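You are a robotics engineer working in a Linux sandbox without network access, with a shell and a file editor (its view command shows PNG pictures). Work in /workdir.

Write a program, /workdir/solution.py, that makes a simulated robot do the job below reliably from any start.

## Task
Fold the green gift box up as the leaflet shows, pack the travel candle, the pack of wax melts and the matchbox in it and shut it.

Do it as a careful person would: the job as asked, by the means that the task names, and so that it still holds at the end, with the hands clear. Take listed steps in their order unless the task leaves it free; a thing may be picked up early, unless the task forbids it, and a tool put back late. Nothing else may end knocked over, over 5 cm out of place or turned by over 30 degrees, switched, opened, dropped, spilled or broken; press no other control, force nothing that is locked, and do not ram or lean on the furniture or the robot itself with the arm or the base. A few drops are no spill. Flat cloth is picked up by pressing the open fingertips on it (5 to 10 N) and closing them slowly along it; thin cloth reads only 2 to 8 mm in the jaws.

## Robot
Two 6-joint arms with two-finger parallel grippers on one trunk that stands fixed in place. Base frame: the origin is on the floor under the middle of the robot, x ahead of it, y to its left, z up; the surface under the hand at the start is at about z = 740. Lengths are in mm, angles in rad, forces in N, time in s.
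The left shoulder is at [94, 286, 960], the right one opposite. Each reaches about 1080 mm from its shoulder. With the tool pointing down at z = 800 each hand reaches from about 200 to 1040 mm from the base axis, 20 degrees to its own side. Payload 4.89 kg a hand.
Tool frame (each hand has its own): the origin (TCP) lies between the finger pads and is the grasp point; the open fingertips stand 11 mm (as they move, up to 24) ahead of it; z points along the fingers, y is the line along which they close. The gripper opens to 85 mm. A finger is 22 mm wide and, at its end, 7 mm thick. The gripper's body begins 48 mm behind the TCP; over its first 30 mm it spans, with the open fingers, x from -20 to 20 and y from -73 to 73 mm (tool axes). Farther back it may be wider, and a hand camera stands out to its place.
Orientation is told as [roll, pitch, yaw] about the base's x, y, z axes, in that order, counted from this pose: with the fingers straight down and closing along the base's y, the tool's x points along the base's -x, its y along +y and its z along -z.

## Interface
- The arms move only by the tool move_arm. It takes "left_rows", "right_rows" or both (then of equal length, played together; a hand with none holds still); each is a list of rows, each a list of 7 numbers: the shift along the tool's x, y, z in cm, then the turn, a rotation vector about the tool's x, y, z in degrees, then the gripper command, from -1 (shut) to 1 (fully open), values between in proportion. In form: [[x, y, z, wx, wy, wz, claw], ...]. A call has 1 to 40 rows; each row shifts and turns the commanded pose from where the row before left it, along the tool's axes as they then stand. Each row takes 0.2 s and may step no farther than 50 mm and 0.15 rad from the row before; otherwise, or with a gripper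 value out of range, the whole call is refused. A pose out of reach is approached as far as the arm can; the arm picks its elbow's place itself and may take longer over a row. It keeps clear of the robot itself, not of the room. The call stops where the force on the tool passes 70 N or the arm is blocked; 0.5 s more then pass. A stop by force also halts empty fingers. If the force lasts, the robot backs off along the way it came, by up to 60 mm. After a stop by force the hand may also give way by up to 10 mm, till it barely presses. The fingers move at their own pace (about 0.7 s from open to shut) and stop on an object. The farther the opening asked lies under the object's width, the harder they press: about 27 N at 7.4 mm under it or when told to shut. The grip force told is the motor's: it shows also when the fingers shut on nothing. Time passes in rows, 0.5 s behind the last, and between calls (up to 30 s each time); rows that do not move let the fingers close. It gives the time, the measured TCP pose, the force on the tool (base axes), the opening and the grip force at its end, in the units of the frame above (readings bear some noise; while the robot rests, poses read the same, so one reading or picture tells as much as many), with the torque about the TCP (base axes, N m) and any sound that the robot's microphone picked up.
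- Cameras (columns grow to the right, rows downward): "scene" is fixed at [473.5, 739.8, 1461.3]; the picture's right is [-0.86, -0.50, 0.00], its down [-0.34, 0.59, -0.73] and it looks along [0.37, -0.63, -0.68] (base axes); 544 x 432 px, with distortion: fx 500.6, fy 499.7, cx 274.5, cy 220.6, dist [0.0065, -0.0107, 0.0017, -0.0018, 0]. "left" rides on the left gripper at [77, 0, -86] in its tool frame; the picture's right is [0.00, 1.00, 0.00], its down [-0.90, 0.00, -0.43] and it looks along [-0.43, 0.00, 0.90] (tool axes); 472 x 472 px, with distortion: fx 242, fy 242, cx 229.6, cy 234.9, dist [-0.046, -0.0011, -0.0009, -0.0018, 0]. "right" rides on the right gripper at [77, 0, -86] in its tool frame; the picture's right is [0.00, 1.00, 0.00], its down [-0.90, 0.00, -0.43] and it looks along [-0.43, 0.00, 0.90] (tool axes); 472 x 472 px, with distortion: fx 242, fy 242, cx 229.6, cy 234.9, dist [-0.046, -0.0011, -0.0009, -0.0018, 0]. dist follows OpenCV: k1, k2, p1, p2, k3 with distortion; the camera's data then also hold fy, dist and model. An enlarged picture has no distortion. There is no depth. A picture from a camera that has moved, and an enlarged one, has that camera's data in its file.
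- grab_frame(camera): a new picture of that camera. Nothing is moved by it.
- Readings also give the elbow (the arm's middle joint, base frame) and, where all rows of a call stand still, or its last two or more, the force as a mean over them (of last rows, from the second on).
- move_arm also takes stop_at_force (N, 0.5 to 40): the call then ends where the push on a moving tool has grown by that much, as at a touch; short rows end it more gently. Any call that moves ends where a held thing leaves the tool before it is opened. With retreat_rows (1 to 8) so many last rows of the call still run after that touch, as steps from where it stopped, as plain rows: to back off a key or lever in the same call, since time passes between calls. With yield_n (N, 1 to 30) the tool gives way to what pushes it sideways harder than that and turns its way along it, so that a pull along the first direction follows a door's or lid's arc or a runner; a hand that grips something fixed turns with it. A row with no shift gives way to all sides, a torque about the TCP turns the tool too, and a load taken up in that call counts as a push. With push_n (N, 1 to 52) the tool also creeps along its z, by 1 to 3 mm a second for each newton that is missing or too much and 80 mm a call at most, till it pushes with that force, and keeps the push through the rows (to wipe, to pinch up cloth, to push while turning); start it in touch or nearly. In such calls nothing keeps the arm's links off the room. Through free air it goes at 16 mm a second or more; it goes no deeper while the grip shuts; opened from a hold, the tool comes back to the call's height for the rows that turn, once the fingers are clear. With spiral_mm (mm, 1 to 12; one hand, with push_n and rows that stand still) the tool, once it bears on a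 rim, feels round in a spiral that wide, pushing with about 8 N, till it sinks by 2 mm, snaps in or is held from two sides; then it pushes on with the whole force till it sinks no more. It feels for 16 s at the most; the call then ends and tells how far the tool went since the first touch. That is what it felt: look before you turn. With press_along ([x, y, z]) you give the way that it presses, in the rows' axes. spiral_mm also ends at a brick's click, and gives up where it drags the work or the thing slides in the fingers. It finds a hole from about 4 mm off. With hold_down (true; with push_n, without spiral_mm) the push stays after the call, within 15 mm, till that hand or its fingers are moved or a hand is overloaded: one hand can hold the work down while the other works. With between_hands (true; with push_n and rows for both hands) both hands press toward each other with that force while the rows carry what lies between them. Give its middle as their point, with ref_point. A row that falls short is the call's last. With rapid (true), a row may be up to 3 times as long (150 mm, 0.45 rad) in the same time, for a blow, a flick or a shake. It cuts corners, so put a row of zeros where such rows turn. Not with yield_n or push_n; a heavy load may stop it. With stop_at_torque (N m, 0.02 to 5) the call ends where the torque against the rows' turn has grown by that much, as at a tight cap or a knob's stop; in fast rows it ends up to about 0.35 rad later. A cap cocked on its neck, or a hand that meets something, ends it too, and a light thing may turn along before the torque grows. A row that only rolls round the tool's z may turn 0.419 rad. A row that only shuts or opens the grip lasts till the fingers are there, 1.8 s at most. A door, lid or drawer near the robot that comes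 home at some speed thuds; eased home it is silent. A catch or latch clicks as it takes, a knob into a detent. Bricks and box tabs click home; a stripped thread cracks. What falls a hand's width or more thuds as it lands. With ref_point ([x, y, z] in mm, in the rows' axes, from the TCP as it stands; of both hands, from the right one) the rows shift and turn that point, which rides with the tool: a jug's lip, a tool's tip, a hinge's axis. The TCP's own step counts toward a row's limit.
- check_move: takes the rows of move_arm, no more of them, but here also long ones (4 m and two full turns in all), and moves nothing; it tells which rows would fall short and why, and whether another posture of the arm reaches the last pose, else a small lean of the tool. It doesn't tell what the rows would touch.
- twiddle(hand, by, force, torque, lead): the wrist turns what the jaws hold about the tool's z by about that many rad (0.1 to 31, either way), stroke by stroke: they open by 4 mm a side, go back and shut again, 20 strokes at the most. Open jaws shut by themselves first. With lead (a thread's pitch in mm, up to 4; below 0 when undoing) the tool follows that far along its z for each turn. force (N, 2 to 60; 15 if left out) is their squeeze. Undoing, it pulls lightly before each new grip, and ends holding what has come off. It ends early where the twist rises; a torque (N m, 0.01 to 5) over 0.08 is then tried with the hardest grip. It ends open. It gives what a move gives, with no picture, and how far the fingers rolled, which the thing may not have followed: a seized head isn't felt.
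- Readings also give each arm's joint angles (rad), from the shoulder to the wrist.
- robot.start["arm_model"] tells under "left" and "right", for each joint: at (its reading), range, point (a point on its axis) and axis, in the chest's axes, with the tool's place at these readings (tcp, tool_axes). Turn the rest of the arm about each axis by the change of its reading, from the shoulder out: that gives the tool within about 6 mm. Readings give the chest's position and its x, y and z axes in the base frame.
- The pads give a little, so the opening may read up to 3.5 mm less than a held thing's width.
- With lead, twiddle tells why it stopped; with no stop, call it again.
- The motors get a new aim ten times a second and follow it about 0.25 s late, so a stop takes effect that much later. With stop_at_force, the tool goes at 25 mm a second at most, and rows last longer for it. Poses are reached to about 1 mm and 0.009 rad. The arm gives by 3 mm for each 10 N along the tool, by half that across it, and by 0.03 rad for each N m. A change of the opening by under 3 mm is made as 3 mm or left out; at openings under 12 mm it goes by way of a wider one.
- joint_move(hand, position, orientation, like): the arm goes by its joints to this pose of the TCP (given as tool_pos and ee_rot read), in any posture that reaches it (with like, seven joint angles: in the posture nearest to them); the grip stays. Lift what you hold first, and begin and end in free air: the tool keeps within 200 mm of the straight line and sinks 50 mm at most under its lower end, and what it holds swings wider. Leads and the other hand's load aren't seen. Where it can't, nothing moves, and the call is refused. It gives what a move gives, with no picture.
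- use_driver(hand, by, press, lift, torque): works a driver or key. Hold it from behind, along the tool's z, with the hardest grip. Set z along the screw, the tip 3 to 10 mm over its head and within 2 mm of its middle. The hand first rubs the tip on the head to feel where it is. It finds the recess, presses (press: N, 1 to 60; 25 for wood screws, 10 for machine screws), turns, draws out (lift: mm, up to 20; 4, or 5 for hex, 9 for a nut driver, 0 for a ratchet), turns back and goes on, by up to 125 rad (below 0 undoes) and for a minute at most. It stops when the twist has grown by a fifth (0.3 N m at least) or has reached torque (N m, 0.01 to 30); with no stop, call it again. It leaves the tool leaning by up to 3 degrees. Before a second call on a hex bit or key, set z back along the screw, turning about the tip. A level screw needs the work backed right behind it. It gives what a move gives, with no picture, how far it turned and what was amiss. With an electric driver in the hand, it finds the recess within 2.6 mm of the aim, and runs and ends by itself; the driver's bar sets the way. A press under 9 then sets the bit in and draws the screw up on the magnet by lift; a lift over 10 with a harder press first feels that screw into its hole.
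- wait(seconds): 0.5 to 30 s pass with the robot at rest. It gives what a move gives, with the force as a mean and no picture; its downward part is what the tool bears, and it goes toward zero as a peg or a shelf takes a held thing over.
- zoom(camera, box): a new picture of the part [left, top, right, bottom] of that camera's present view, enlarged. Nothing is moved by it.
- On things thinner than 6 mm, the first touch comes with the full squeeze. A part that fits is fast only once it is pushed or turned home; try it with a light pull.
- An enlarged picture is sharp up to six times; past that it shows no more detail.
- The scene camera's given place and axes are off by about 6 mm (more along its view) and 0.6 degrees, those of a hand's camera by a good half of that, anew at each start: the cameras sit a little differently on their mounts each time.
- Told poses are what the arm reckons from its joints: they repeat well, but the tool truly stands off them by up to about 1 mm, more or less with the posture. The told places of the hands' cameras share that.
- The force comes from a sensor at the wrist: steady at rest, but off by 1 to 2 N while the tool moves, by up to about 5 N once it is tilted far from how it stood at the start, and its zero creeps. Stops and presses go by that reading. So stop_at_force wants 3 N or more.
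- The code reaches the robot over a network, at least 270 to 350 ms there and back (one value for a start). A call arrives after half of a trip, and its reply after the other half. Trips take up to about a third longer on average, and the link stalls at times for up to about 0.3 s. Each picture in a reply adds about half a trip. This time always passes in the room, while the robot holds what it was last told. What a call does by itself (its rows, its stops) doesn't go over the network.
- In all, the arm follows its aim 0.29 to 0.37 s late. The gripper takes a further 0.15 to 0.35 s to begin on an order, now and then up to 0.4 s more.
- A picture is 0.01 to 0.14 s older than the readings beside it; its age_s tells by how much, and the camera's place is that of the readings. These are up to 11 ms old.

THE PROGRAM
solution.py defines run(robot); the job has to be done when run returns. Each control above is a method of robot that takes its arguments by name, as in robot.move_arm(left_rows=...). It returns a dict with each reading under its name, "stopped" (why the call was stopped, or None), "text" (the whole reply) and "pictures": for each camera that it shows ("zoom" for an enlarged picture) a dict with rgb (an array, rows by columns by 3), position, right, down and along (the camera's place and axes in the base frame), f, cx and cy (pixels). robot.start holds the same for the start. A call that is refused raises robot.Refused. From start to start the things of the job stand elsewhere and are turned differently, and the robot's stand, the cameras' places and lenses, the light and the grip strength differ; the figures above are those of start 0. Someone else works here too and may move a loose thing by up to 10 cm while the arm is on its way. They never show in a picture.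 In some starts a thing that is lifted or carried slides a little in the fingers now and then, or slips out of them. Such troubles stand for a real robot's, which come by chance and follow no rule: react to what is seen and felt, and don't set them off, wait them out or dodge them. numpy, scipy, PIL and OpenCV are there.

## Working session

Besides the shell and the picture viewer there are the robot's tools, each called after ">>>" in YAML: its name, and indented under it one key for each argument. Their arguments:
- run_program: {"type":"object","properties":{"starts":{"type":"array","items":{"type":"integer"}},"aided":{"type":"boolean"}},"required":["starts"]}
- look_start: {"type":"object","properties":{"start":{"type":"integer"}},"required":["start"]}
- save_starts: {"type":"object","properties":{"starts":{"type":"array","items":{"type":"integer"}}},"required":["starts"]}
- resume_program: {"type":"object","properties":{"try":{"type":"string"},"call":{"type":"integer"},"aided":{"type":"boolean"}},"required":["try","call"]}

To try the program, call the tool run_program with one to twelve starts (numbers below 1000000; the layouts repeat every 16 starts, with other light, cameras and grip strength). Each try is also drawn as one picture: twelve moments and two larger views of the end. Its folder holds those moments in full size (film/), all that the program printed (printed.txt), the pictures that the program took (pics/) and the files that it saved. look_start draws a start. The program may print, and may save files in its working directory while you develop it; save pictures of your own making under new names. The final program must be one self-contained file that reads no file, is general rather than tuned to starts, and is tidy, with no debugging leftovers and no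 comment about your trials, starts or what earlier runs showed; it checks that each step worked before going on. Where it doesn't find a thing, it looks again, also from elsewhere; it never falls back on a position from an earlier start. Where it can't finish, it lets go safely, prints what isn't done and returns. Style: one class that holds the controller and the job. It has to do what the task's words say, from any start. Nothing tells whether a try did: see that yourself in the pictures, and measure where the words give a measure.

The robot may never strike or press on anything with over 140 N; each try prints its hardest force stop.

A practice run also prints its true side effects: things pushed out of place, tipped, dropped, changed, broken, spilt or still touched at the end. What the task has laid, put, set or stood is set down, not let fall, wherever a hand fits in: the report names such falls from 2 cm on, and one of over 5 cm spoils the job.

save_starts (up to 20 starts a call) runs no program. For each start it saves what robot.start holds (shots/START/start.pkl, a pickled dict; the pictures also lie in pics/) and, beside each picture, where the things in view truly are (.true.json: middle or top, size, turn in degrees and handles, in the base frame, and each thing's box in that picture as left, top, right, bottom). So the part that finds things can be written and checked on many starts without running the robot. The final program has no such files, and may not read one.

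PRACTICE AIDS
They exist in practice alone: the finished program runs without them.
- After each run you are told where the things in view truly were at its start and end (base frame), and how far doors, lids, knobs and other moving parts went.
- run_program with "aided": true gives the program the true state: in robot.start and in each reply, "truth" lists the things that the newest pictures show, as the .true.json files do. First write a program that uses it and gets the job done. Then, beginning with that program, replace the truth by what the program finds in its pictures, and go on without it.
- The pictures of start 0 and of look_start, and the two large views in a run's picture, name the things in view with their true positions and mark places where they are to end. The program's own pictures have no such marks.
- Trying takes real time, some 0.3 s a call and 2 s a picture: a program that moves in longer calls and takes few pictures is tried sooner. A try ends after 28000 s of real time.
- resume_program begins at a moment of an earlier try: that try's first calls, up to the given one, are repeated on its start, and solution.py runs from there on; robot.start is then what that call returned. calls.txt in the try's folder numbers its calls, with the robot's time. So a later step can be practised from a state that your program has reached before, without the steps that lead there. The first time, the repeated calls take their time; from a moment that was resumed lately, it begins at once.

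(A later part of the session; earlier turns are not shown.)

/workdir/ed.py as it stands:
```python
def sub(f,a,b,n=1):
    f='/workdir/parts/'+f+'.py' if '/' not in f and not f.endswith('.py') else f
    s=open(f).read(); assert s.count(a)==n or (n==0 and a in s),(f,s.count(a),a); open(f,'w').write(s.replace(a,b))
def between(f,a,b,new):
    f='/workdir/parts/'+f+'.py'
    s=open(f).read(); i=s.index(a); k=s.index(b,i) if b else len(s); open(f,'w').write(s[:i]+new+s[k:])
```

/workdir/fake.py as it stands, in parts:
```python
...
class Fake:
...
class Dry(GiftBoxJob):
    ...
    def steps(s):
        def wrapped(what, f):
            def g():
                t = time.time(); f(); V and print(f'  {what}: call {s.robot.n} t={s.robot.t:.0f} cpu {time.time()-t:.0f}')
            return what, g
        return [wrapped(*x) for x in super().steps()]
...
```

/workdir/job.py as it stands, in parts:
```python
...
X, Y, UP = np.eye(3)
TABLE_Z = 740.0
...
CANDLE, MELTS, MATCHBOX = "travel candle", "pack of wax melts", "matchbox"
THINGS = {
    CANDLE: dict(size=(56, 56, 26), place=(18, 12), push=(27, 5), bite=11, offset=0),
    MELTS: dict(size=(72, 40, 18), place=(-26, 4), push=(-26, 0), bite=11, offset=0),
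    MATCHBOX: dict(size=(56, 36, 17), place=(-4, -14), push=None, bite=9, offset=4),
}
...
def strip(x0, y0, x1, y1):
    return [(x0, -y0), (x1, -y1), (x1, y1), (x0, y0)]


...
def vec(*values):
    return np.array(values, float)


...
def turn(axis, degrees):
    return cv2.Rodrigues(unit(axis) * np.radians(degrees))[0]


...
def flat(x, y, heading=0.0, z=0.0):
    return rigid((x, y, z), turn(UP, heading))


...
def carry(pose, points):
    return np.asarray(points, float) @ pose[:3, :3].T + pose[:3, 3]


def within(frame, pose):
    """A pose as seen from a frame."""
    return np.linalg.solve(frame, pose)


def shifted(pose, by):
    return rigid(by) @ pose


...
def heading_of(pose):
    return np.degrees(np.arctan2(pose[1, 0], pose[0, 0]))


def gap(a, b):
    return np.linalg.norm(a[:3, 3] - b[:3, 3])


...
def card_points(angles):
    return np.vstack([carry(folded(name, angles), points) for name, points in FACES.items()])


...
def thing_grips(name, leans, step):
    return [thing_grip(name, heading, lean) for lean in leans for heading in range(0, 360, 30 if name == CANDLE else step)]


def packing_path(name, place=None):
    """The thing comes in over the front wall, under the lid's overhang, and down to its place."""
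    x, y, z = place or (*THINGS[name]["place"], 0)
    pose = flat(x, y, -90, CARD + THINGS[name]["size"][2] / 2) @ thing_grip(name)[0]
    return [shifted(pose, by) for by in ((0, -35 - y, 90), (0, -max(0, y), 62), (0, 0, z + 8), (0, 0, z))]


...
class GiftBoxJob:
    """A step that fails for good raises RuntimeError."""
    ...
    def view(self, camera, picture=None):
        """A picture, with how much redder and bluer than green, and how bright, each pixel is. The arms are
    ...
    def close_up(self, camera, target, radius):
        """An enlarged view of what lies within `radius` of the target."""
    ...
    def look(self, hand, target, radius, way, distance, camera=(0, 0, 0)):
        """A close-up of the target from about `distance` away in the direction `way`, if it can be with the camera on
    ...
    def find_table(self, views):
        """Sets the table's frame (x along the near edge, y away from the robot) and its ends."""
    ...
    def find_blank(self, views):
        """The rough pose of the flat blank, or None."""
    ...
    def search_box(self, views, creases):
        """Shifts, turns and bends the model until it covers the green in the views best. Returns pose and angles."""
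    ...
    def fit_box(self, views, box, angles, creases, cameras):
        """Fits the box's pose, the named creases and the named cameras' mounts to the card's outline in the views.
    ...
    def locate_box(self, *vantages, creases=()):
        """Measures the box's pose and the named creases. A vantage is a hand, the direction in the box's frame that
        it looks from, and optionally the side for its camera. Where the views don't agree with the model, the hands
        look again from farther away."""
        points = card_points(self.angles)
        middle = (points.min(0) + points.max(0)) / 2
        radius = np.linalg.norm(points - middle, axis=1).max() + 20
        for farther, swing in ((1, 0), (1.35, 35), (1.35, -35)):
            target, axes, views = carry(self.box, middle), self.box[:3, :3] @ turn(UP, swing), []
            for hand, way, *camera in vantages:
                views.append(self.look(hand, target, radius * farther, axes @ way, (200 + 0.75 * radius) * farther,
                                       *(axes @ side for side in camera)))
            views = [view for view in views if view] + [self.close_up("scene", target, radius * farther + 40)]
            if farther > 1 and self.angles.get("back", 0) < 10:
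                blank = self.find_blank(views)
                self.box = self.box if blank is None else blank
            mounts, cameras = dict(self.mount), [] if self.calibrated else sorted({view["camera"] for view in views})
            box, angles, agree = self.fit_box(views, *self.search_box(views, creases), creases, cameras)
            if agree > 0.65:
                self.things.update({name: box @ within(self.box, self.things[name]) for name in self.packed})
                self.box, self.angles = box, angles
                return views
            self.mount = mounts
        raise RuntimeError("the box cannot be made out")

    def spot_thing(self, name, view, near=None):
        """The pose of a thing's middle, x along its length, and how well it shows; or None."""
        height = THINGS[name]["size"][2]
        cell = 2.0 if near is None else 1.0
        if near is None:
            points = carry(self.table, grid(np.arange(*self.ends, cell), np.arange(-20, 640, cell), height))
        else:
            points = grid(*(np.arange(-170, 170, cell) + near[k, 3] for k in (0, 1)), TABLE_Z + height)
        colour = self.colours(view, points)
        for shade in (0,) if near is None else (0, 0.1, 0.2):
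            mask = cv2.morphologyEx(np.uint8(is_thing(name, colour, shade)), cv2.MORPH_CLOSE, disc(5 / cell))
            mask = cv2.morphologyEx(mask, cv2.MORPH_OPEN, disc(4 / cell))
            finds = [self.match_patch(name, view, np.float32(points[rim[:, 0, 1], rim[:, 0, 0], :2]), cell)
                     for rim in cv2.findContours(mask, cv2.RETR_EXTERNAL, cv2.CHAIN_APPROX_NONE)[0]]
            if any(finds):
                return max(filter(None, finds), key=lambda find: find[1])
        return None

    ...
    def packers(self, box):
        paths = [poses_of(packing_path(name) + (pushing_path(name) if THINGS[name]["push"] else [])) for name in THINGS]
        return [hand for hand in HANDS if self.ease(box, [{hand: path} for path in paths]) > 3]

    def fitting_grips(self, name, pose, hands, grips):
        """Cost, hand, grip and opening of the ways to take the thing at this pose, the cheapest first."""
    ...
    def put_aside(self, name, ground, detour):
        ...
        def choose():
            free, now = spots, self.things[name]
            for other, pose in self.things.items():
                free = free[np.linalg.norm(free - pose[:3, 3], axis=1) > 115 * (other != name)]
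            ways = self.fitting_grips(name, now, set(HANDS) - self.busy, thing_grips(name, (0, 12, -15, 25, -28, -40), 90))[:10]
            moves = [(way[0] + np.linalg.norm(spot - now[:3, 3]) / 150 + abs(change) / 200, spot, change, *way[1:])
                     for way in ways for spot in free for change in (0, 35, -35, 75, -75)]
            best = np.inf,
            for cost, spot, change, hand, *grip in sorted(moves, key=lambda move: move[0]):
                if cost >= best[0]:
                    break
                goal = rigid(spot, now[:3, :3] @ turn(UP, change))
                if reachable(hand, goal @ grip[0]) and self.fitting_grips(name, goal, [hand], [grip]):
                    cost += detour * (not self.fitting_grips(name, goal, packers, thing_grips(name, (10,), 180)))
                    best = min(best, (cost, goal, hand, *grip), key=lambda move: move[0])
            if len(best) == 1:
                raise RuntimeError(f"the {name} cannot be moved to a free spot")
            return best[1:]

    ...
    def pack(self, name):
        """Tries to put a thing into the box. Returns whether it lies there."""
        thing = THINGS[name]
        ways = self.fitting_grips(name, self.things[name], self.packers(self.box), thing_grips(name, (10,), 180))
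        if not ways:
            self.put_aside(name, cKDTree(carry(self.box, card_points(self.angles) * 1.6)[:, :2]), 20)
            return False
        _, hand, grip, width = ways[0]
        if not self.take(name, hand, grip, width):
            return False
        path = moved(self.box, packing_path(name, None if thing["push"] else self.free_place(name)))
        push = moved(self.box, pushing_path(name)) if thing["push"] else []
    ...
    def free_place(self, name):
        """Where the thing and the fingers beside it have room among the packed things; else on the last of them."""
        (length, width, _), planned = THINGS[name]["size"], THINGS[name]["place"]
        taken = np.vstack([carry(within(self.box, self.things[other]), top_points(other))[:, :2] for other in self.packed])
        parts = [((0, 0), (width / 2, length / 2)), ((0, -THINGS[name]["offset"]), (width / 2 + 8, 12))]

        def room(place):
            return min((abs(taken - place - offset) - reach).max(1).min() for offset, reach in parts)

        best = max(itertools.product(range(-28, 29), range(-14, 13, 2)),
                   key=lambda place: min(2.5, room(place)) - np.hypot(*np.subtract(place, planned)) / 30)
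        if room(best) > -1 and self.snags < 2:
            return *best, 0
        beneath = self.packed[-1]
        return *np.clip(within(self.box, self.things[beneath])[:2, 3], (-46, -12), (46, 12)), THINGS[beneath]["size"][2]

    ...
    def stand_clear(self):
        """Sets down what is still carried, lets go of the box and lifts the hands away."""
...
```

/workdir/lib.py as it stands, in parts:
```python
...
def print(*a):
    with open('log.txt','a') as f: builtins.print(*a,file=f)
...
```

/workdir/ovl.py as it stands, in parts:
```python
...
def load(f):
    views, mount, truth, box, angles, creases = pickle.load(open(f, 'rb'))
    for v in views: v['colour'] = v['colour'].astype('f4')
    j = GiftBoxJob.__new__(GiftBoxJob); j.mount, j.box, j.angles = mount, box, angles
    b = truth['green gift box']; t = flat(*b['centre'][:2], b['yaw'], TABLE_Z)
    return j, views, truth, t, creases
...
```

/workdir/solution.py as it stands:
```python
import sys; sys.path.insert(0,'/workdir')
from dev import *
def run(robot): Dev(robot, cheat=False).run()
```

```bash
cd /workdir && sed -n '/=== 6/,/=== 7/p' runs/048_start132/log.txt | cut -c1-140 | sed -n '28,80p'; grep -B6 -A6 "in hand.*-35.2" runs/048_start137/log.txt | cut -c1-140; grep -B8 -A8 "^\[278\]" runs/048_start141/log.txt | cut -c1-140;  sed -n '/=== 8/,$p' runs/048_start132/log.txt | cut -c1-140
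```

```text
[259] set_down<pack L o=39.5/6N STOP in row 8 (left hand): the force on the tool changed by melts@706,228,751,0,0
[262] pack<pack_things L melts@706,253,751,0,0
   fit[267] 2v q=0.89 err 2.2,-0.3,-0.2 LID -0/-0
   spot[267] True candle [-2.  -1.5]
   spot[267] True melts [-0.8 -2.7] -0
   spot[270] True matchbox [-1.5 -2.6] 1
[273] set_jaw<take L o=35.9/20N 
[274] take<take L matchbox@735,-171,784,22,0
[275] travel<pack L matchbox@665,205,840,0,0
[276] pack<pack_things L matchbox@686,204,812,0,0
[277] set_down<pack L o=35.9/21N STOP in row 13 (left hand): the force on the tool changed b matchbox@687,204,776,0,1
[278] pack<pack_things L matchbox@665,204,839,0,3
[279] travel<pack L matchbox@735,-171,783,23,2
[280] set_down<pack L o=35.9/21N matchbox@735,-171,757,23,2
[281] set_down<pack L o=35.9/21N STOP in row 8 (left hand): the force on the tool changed by matchbox@735,-171,750,23,2
   fit[286] 2v q=0.90 err 2.6,-0.7,-0.4 LID -0/-0
   spot[286] True candle [ 0.3 -2.1] melts [-1.2 -2.1] -0
   spot[286] False matchbox [-1.5 -1. ] -0
   spot[287] True matchbox [ 0.1 -1.9] -1
   spot[289] True matchbox [-0.5 -2.9] -0
[292] set_jaw<take L o=35.9/22N 
[293] take<take L matchbox@736,-173,783,24,0
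[294] travel<pack L matchbox@665,204,840,0,0
[295] pack<pack_things L matchbox@687,204,812,0,0
[296] set_down<pack L o=35.9/21N STOP in row 14 (left hand): the force on the tool changed b matchbox@687,204,775,0,2
[297] pack<pack_things L matchbox@665,204,841,0,2
[298] travel<pack L matchbox@734,-173,783,23,0
[299] set_down<pack L o=35.9/21N matchbox@735,-173,757,23,0
[300] set_down<pack L o=35.9/21N STOP in row 8 (left hand): the force on the tool changed by matchbox@735,-173,749,23,0
   fit[306] 2v q=0.89 err 2.4,-0.7,-0.4 LID -0/-0
   spot[306] True candle [-0.7 -2.4] melts [-1.2 -2.9] 0
   spot[306] False matchbox [-1.6 -0.5] -0
   spot[307] True matchbox [-0.4 -1.8] 0
   spot[309] True matchbox [-1.5 -3. ] 0
[312] set_jaw<take L o=35.9/21N matchbox@736,-176,749,23,0
[313] take<take L matchbox@736,-176,784,23,0
[314] travel<pack L matchbox@667,249,838,0,3
[315] pack<pack_things L matchbox@701,249,810,0,3
[316] set_down<pack L o=35.9/20N matchbox@708,249,776,0,3
[317] set_down<pack L o=35.9/21N STOP in row 6 (left hand): the force on the tool changed by matchbox@708,249,770,0,3
[318] set_jaw<pack L matchbox@707,249,768,0,0
   fit[322] 2v q=0.91 err 2.7,-0.6,0.0 LID -1/-0
   spot[322] False candle [-1.2 -2.5] melts [-1.4 -3.2] 0
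   spot[322] True matchbox [4.9 1.2] 0
=== 7 fold the lid's wings: call 322 t=861
table -90.0 d=642 ends [-674.1  533.3] clutter 1543 blank (-6,194,145) (-14,26,-0) (-14,-20,-8) (-14,105,-0) (-14,105,-0) (-14,105,-0) (-14,
=== 1 take up the blank: call 7 t=11
   spot[8] True candle [-1.9  4. ] melts [ 0.6 15.9] 1 matchbox [-0.7 16.6] 3
   spot[10] True melts [4.2 1.3] 0
[13] set_jaw<take R o=39.5/8N 
[14] take<take R STOP in row 3 (right hand): the held thing left the tool; t 
    in hand [ -4.9   0.4 -35.2] tilt 0
   spot[18] True melts [4.7 1.8] -0
[21] set_jaw<take R o=39.5/8N 
[22] take<take R melts@836,-109,784,22,0
    in hand [-4.9  0.1  0.3] tilt 0
[23] travel<put_aside R melts@832,-224,784,22,0
[24] set_down<put_aside R o=39.5/7N melts@832,-224,759,22,0
[262] set_down<pack R o=39.7/13N STOP in row 8 (right hand): the force on the tool changed b melts@571,-380,751,170,0
[265] pack<pack_things R melts@576,-355,751,170,0
   fit[270] 2v q=0.73 err 0.2,5.3,-0.6 LID 1/-1
   spot[270] True candle [ 0.4 -0.8]
   spot[270] True melts [1.6 0.2] -0
   spot[273] True matchbox [-0.3  0.6] -0
[276] set_jaw<take R o=36.0/20N 
[277] take<take R matchbox@285,-714,784,38,0
[278] travel<pack R STOP in row 14 (right hand): the held thing left the tool;  matchbox@466,-568,748,118,0
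    in hand [ -18.7   40.3 -108.1] tilt 0
   fit[283] 2v q=0.78 err -0.1,-0.4,-0.2 LID -1/-1
   spot[283] True candle [ 0.1 -0.6] melts [1.6 0.5] -0
   spot[283] False matchbox [21.8 37.5] 10
   spot[284] True matchbox [ 0.3 -0.2] -0
   spot[286] True matchbox [-0.1  0.3] 0
[289] set_jaw<take R o=36.0/20N 
[290] take<take R matchbox@466,-568,784,118,0
=== 8 fold the tuck flap: call 347 t=951
[350] set_jaw<fold_tuck L LID=-4
[351] fold_tuck<_run_code L LID=-16 TUCK=80
[353] fold_tuck<_run_code L B=91 LID=3 TUCK=50
[354] set_jaw<withdraw L LID=-1
[355] withdraw<fold_tuck L TUCK=46
   fit[358] 2v q=0.85 err 1.7,-1.5,0.1 LID 1/-2 TUCK 43/46
[361] set_jaw<fold_tuck L LID=-4 TUCK=42
[362] fold_tuck<_run_code L B=86 LID=-18 TUCK=81
[364] fold_tuck<_run_code L B=91 LID=2 TUCK=52
[365] set_jaw<withdraw L LID=-2
[366] withdraw<fold_tuck L TUCK=47
   fit[369] 2v q=0.81 err 1.3,-1.5,0.1 LID -0/-3 TUCK 44/47
=== 9 shut the lid: call 369 t=1028
[374] shut_lid<_run_code R STOP in row 5 (right hand): the force on the tool changed b 
[375] press<shut_lid R F=[-3.6 -3.7 17.7] 
[377] shut_lid<_run_code L LID=58 TUCK=118
[378] shut_lid<_run_code L LID=85 TUCK=94
[379] press<shut_lid L F=[1.3 1.5 7.3] LID=91 TUCK=89
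   fit[384] 2v q=0.96 err 1.9,-0.4,0.8 LID 90/91 TUCK 90/89
```

```bash
cd /workdir && python3 - <<'E'
import pickle,glob,sys
sys.path.insert(0,'/workdir')
from dev import *
for f in ('runs/048_start132/v_267_thing.pkl','runs/048_start132/v_286_thing.pkl'):
    d=pickle.load(open(f,'rb')); T=d[2]
    for n in list(THINGS)+['green gift box']: print({k:v for k,v in T[n].items() if k in('name','centre','size','yaw','tilt')})
E
grep -l "set_down<pack.*matchbox@[0-9,]*,77[567]" runs/04*/log.txt; grep -B30 "^\[264\] set_down" runs/043_start107/log.txt runs/043_start108/log.txt runs/043_start111/log.txt 2>/dev/null| grep -E "pack<pack_things.*(candle|melts)|slide_to|fit" | cut -c1-120; ls runs/048_start132/pics | tail -30 | tr '\n' ' '
```

```text
{'name': 'travel candle', 'centre': [714.0, 159.0, 755.0], 'size': [56.0, 56.0, 26.0], 'yaw': 76.0, 'tilt': 0}
{'name': 'pack of wax melts', 'centre': [706.0, 253.0, 751.0], 'size': [72.0, 40.0, 18.0], 'yaw': 0.0, 'tilt': 0}
{'name': 'matchbox', 'centre': [734.0, -169.0, 748.0], 'size': [56.0, 36.0, 17.0], 'yaw': 22.0, 'tilt': 0}
{'name': 'green gift box', 'centre': [699.0, 205.0, 741.0], 'size': [181.0, 107.0, 2.0], 'yaw': -90.0, 'tilt': 0}
{'name': 'travel candle', 'centre': [714.0, 158.0, 755.0], 'size': [56.0, 56.0, 26.0], 'yaw': 76.0, 'tilt': 0}
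{'name': 'pack of wax melts', 'centre': [706.0, 253.0, 751.0], 'size': [72.0, 40.0, 18.0], 'yaw': 0.0, 'tilt': 0}
{'name': 'matchbox', 'centre': [734.0, -171.0, 748.0], 'size': [56.0, 36.0, 17.0], 'yaw': 23.0, 'tilt': 0}
{'name': 'green gift box', 'centre': [699.0, 205.0, 741.0], 'size': [181.0, 107.0, 2.0], 'yaw': -90.0, 'tilt': 0}
runs/045_start112/log.txt
runs/045_start123/log.txt
runs/048_start132/log.txt
353_zoom.json 353_zoom.png 354_zoom.json 354_zoom.png 356_zoom.json 356_zoom.png 369_zoom.json 369_zoom.png 370_zoom.json 370_zoom.png 381_zoom.json 381_zoom.png 382_zoom.json 382_zoom.png 395_zoom.json 395_zoom.png 396_zoom.json 396_zoom.png 407_zoom.json 407_zoom.png 408_zoom.json 408_zoom.png 419_zoom.json 419_zoom.png 420_zoom.json 420_zoom.png 435_zoom.json 435_zoom.png 436_zoom.json 436_zoom.png 
```

```bash
cd /workdir && python3 - <<'E'
from ed import *
sub('f_things','''                    cost += detour * (not self.fitting_grips(name, goal, packers, thing_grips(name, (10,), 180)))
''','''                    cost += detour * (not all(self.fitting_grips(name, shifted(goal, 12 * way), packers, packing_grips(name))
                                              for way in (X, Y, -Y, -X)))
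''')
sub('f_things','self.packers(self.box), thing_grips(name, (10,), 180))','self.packers(self.box), packing_grips(name))')
sub('b_paths','''def packing_path(''','''def packing_grips(name):
    return thing_grips(name, (10,), 180)


def packing_path(''')
between('f_things','        parts = [((0, 0), (width / 2','        beneath = self.packed[-1]','''
        def room(place, offset=(0, 0), reach=(width / 2, length / 2)):
            return (abs(taken - place - offset) - reach).max(1).min()

        def merit(place):
            fingers = room(place, (0, -THINGS[name]["offset"]), (width / 2 + 8, 12))
            return min(5, room(place)) + min(2.5, fingers) / 3 - np.hypot(*np.subtract(place, planned)) / 30

        best = max(itertools.product(range(-28, 29), range(-14, 13, 2)), key=merit)
        if room(best) > 1 and self.snags < 2:
            return *best, 0
''')
between('d_see','''        for farther, swing in ((1, 0), (1.35, 35), (1.35, -35)):''','''    def spot_thing(''','''        for farther, swing, enough in ((1, 0, 0.65), (1.35, 35, 0.6), (1.35, -35, 0.55), (1, 0, 0.5)):
            target, axes, views = carry(self.box, middle), self.box[:3, :3] @ turn(UP, swing), []
            for hand, way, *camera in vantages:
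                views.append(self.look(hand, target, radius * farther, axes @ way, (200 + 0.75 * radius) * farther,
                                       *(axes @ side for side in camera)))
            views = [view for view in views if view] + [self.close_up("scene", target, radius * farther + 40)]
            if farther > 1 and self.angles.get("back", 0) < 10:
                blank = self.find_blank(views)
                self.box = self.box if blank is None else blank
            mounts, cameras = dict(self.mount), [] if self.calibrated else sorted({view["camera"] for view in views})
            box, angles, agree = self.fit_box(views, *self.search_box(views, creases), creases, cameras)
            if agree > enough:
                self.things.update({name: box @ within(self.box, self.things[name]) for name in self.packed})
                self.box, self.angles = box, angles
                return views
            self.mount = mounts
        raise RuntimeError("the box cannot be made out")

''')
E
./build; sed -n '70,120p' fake.py; python3 - <<'E'
import json,pickle,numpy as np,sys
sys.path.insert(0,'/workdir')
from job import *
for n in range(16):
    T={}
    for c in ('scene','left','right'):
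        for t in json.load(open(f'/workdir/shots/{n}/pics/000_{c}.true.json'))['things']: T[t['name']]=t
    class R: start=pickle.load(open(f'/workdir/shots/{n}/start.pkl','rb'))
    j=GiftBoxJob(R); j.find_table([j.view(c,p) for c,p in R.start['pictures'].items()])
    tb=j.table@flat(j.ends[1]-600,0); W=lambda t: within(tb,flat(*t['centre'][:2],t['yaw']))
    o=np.linalg.inv(tb)
    print(n,'robot(%.0f,%.0f,%.0f)'%(*o[:2,3],heading_of(o)),' '.join('%s(%.0f,%.0f,%.0f)'%(k.split()[-1][:3],*W(T[k])[:2,3],heading_of(W(T[k]))) for k in ('green gift box',*THINGS) if k in T))
E
```

```text
        return box, dict(angles), 1
    def holds(s, *a): return True
    def take(s, name, hand, *a):
        s.taking = name; r = super().take(name, hand, *a); print(f'   take {name.split()[-1]} {hand} lean {np.degrees(np.arccos(-a[0][2,2])):.0f} w{a[1]}', r, end='' if r else '\n'); return r
    def steps(s):
        def wrapped(what, f):
            def g():
                t = time.time(); f(); V and print(f'  {what}: call {s.robot.n} t={s.robot.t:.0f} cpu {time.time()-t:.0f}')
            return what, g
        return [wrapped(*x) for x in super().steps()]
V = '-v' in sys.argv
if __name__ == '__main__':
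    for n in [int(a) for a in sys.argv[1:] if a != '-v']:
        f = Fake(n); j = Dry(f); t = time.time(); print('==', n)
        try:
            for what, step in j.steps(): step()
            j.stand_clear()
        except Exception as e: print('   FAIL', repr(e), [f'{x.name}:{x.lineno}' for x in traceback.extract_tb(e.__traceback__)][-5:])
        print('   end', j.holder, j.closer, f.n, 'calls', f.pics, 'pics', round(f.t), 's; cpu', round(time.time()-t))
0 robot(199,-583,90) box(7,141,10) can(-205,351,54) mel(291,223,-62) mat(245,316,-71)
1 robot(200,-585,90) box(-16,185,-36) can(-307,386,-49) mel(180,287,99) mat(335,355,34)
2 robot(209,-626,90) box(-29,139,-12) can(-229,298,-151) mel(401,180,70) mat(396,282,-114)
3 robot(186,-633,91) box(21,145,133) can(-309,353,56) mel(357,416,-147) mat(360,279,-131)
4 robot(225,-580,90) box(15,179,7) can(-276,97,-165) mel(295,368,135) mat(335,131,116)
5 robot(253,-590,90) box(-27,160,-4) can(-253,318,-177) mel(323,126,-69) mat(437,115,162)
6 robot(205,-623,91) box(-23,118,-14) can(-252,357,22) mel(212,384,145) mat(398,342,-124)
7 robot(166,-582,91) box(99,197,20) can(-217,155,169) mel(359,411,58) mat(358,144,84)
8 robot(739,-294,134) box(73,110,-16) can(-122,295,110) mel(303,397,121) mat(313,160,151)
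9 robot(198,-626,90) box(62,207,145) can(-321,294,-148) mel(309,211,112) mat(332,306,159)
10 robot(142,-588,90) box(53,141,23) can(-415,320,152) mel(308,167,131) mat(423,52,-150)
11 robot(145,-580,90) box(-63,168,17) can(-339,261,-166) mel(327,142,19) mat(204,330,66)
12 robot(153,-585,90) box(134,136,2) can(-232,353,115) mel(418,329,74) mat(329,259,-137)
13 robot(138,-582,134) box(47,218,51) can(-319,228,-150) mel(426,261,39) mat(203,119,170)
14 robot(248,-595,134) box(-23,198,48) can(-373,176,107) mel(272,313,7) mat(117,63,-106)
15 robot(150,-576,90) box(-37,181,57) can(-396,113,-95) mel(211,301,-20) mat(365,201,34)
```

```bash
cd /workdir && nproc && cat > rfake.py <<'E'
"""dry run on random layouts: python3 rfake.py first count"""
from fake import *
import io, contextlib
from multiprocessing import Pool
def one(seed):
    g=np.random.default_rng(seed); U=g.uniform
    kind=g.choice(4,p=[.55,.25,.12,.08])
    rob,base=[((U(120,270),U(-640,-570),90),0),((U(120,270),U(-640,-570),134),13),((U(650,780),U(-340,-270),134),8),((U(-80,120),U(-640,-570),90),0)][kind]
    if base==0: base=int(g.choice([0,1,2,3,4,5,7,9,10,11,12,15]))
    f=Fake(base); tb=np.linalg.inv(flat(*rob)); tb[2,3]=TABLE_Z
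    while 1:
        b=flat(U(-80,140),U(100,230),g.choice([U(-60,60),U(-180,180)])); P=carry(b,card_points({}))
        if P[:,1].min()>0 and P[:,1].max()<440: break
    put=lambda n,p: f.T.__setitem__(n,dict(centre=(tb@p)[:3,3],yaw=heading_of(tb@p)))
    put('green gift box',b); done=[]
    for n,xs in ((CANDLE,(-420,-120)),(MELTS,(150,440)),(MATCHBOX,(110,440))):
        for _ in range(999):
            p=flat(U(*xs),U(50,420),U(-180,180)); w=(tb@p)[:2,3]
            if np.linalg.norm(P[:,:2]-p[:2,3],axis=1).min()>45 and all(gap(p,q)>90 for q in done) and np.linalg.norm(w)<1120 and min(np.linalg.norm(w-(60,s*420)) for s in (-1,1))<1020: break
        put(n,p); done.append(p)
    class R(Dry):
        def find_table(s,v): s.table,s.ends=tb,vec(-600,600); return True
    j=R(f); out=io.StringIO(); t=time.time()
    with contextlib.redirect_stdout(out):
        try:
            for what,step in j.steps(): step()
            j.stand_clear()
        except Exception as e: print('   FAIL',what,repr(e),[f'{x.name}:{x.lineno}' for x in traceback.extract_tb(e.__traceback__)][-3:])
    o=out.getvalue(); takes=o.count('take '); lines=[l for l in re.sub(r'   take \S+ \S+ lean \S+ \S+ True','',o).split('\n') if l.strip()]
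    return f"{seed} k{kind} rob({rob[0]:.0f},{rob[1]:.0f}) takes {takes} calls {f.n} cpu {time.time()-t:.0f}"+''.join('\n'+l[:210] for l in lines[-3:]), bool(lines) or takes>7
if __name__=='__main__':
    seeds=range(int(sys.argv[1]),int(sys.argv[1])+int(sys.argv[2]))
    with Pool(os.cpu_count()) as p: res=p.map(one,seeds,1)
    for r,bad in res:
        if bad: print(r)
    print(sum(b for _,b in res),'of',len(res),'flagged')
E
export OMP_NUM_THREADS=1 OPENBLAS_NUM_THREADS=1; time timeout 570 python3 rfake.py 0 40
```

```text
2
0 k1 rob(122,-583) takes 2 calls 228 cpu 13
   FAIL pack the things RuntimeError('the travel candle cannot be moved to a free spot') ['pack:1348', 'put_aside:1323', 'choose:1319']
15 k1 rob(127,-600) takes 0 calls 6 cpu 9
   FAIL find the blank and the things RuntimeError('the table has no place where both hands can fold the box') ['g:77', 'survey:1188', 'plan:1162']
21 k1 rob(133,-596) takes 5 calls 310 cpu 17
   277 ['sweep:1557', 'fold_wings:1682', 'g:77', 'one:26'] {'right room': (-5, 4)}
3 of 40 flagged
real	3m27.822s
user	6m44.316s
sys	0m0.206s
```

```bash
cd /workdir && ls && wc -l job.py parts/*.py
```

```text
__pycache__
build
dev.py
dev_solution.py
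ed.py
fake.py
geo.py
good_040.py
good_045.py
good_048.py
job.py
lg
lib.py
old
ovl.py
parts
pics
rfake.py
runs
scan.py
sheet
shots
sm
solution.py
stages.py
start0
  1772 job.py
   330 parts/a_head.py
   232 parts/b_paths.py
   217 parts/c_move.py
   325 parts/d_see.py
    60 parts/e_plan.py
   235 parts/f_things.py
   337 parts/g_fold.py
    36 parts/z_run.py
  3544 total
```

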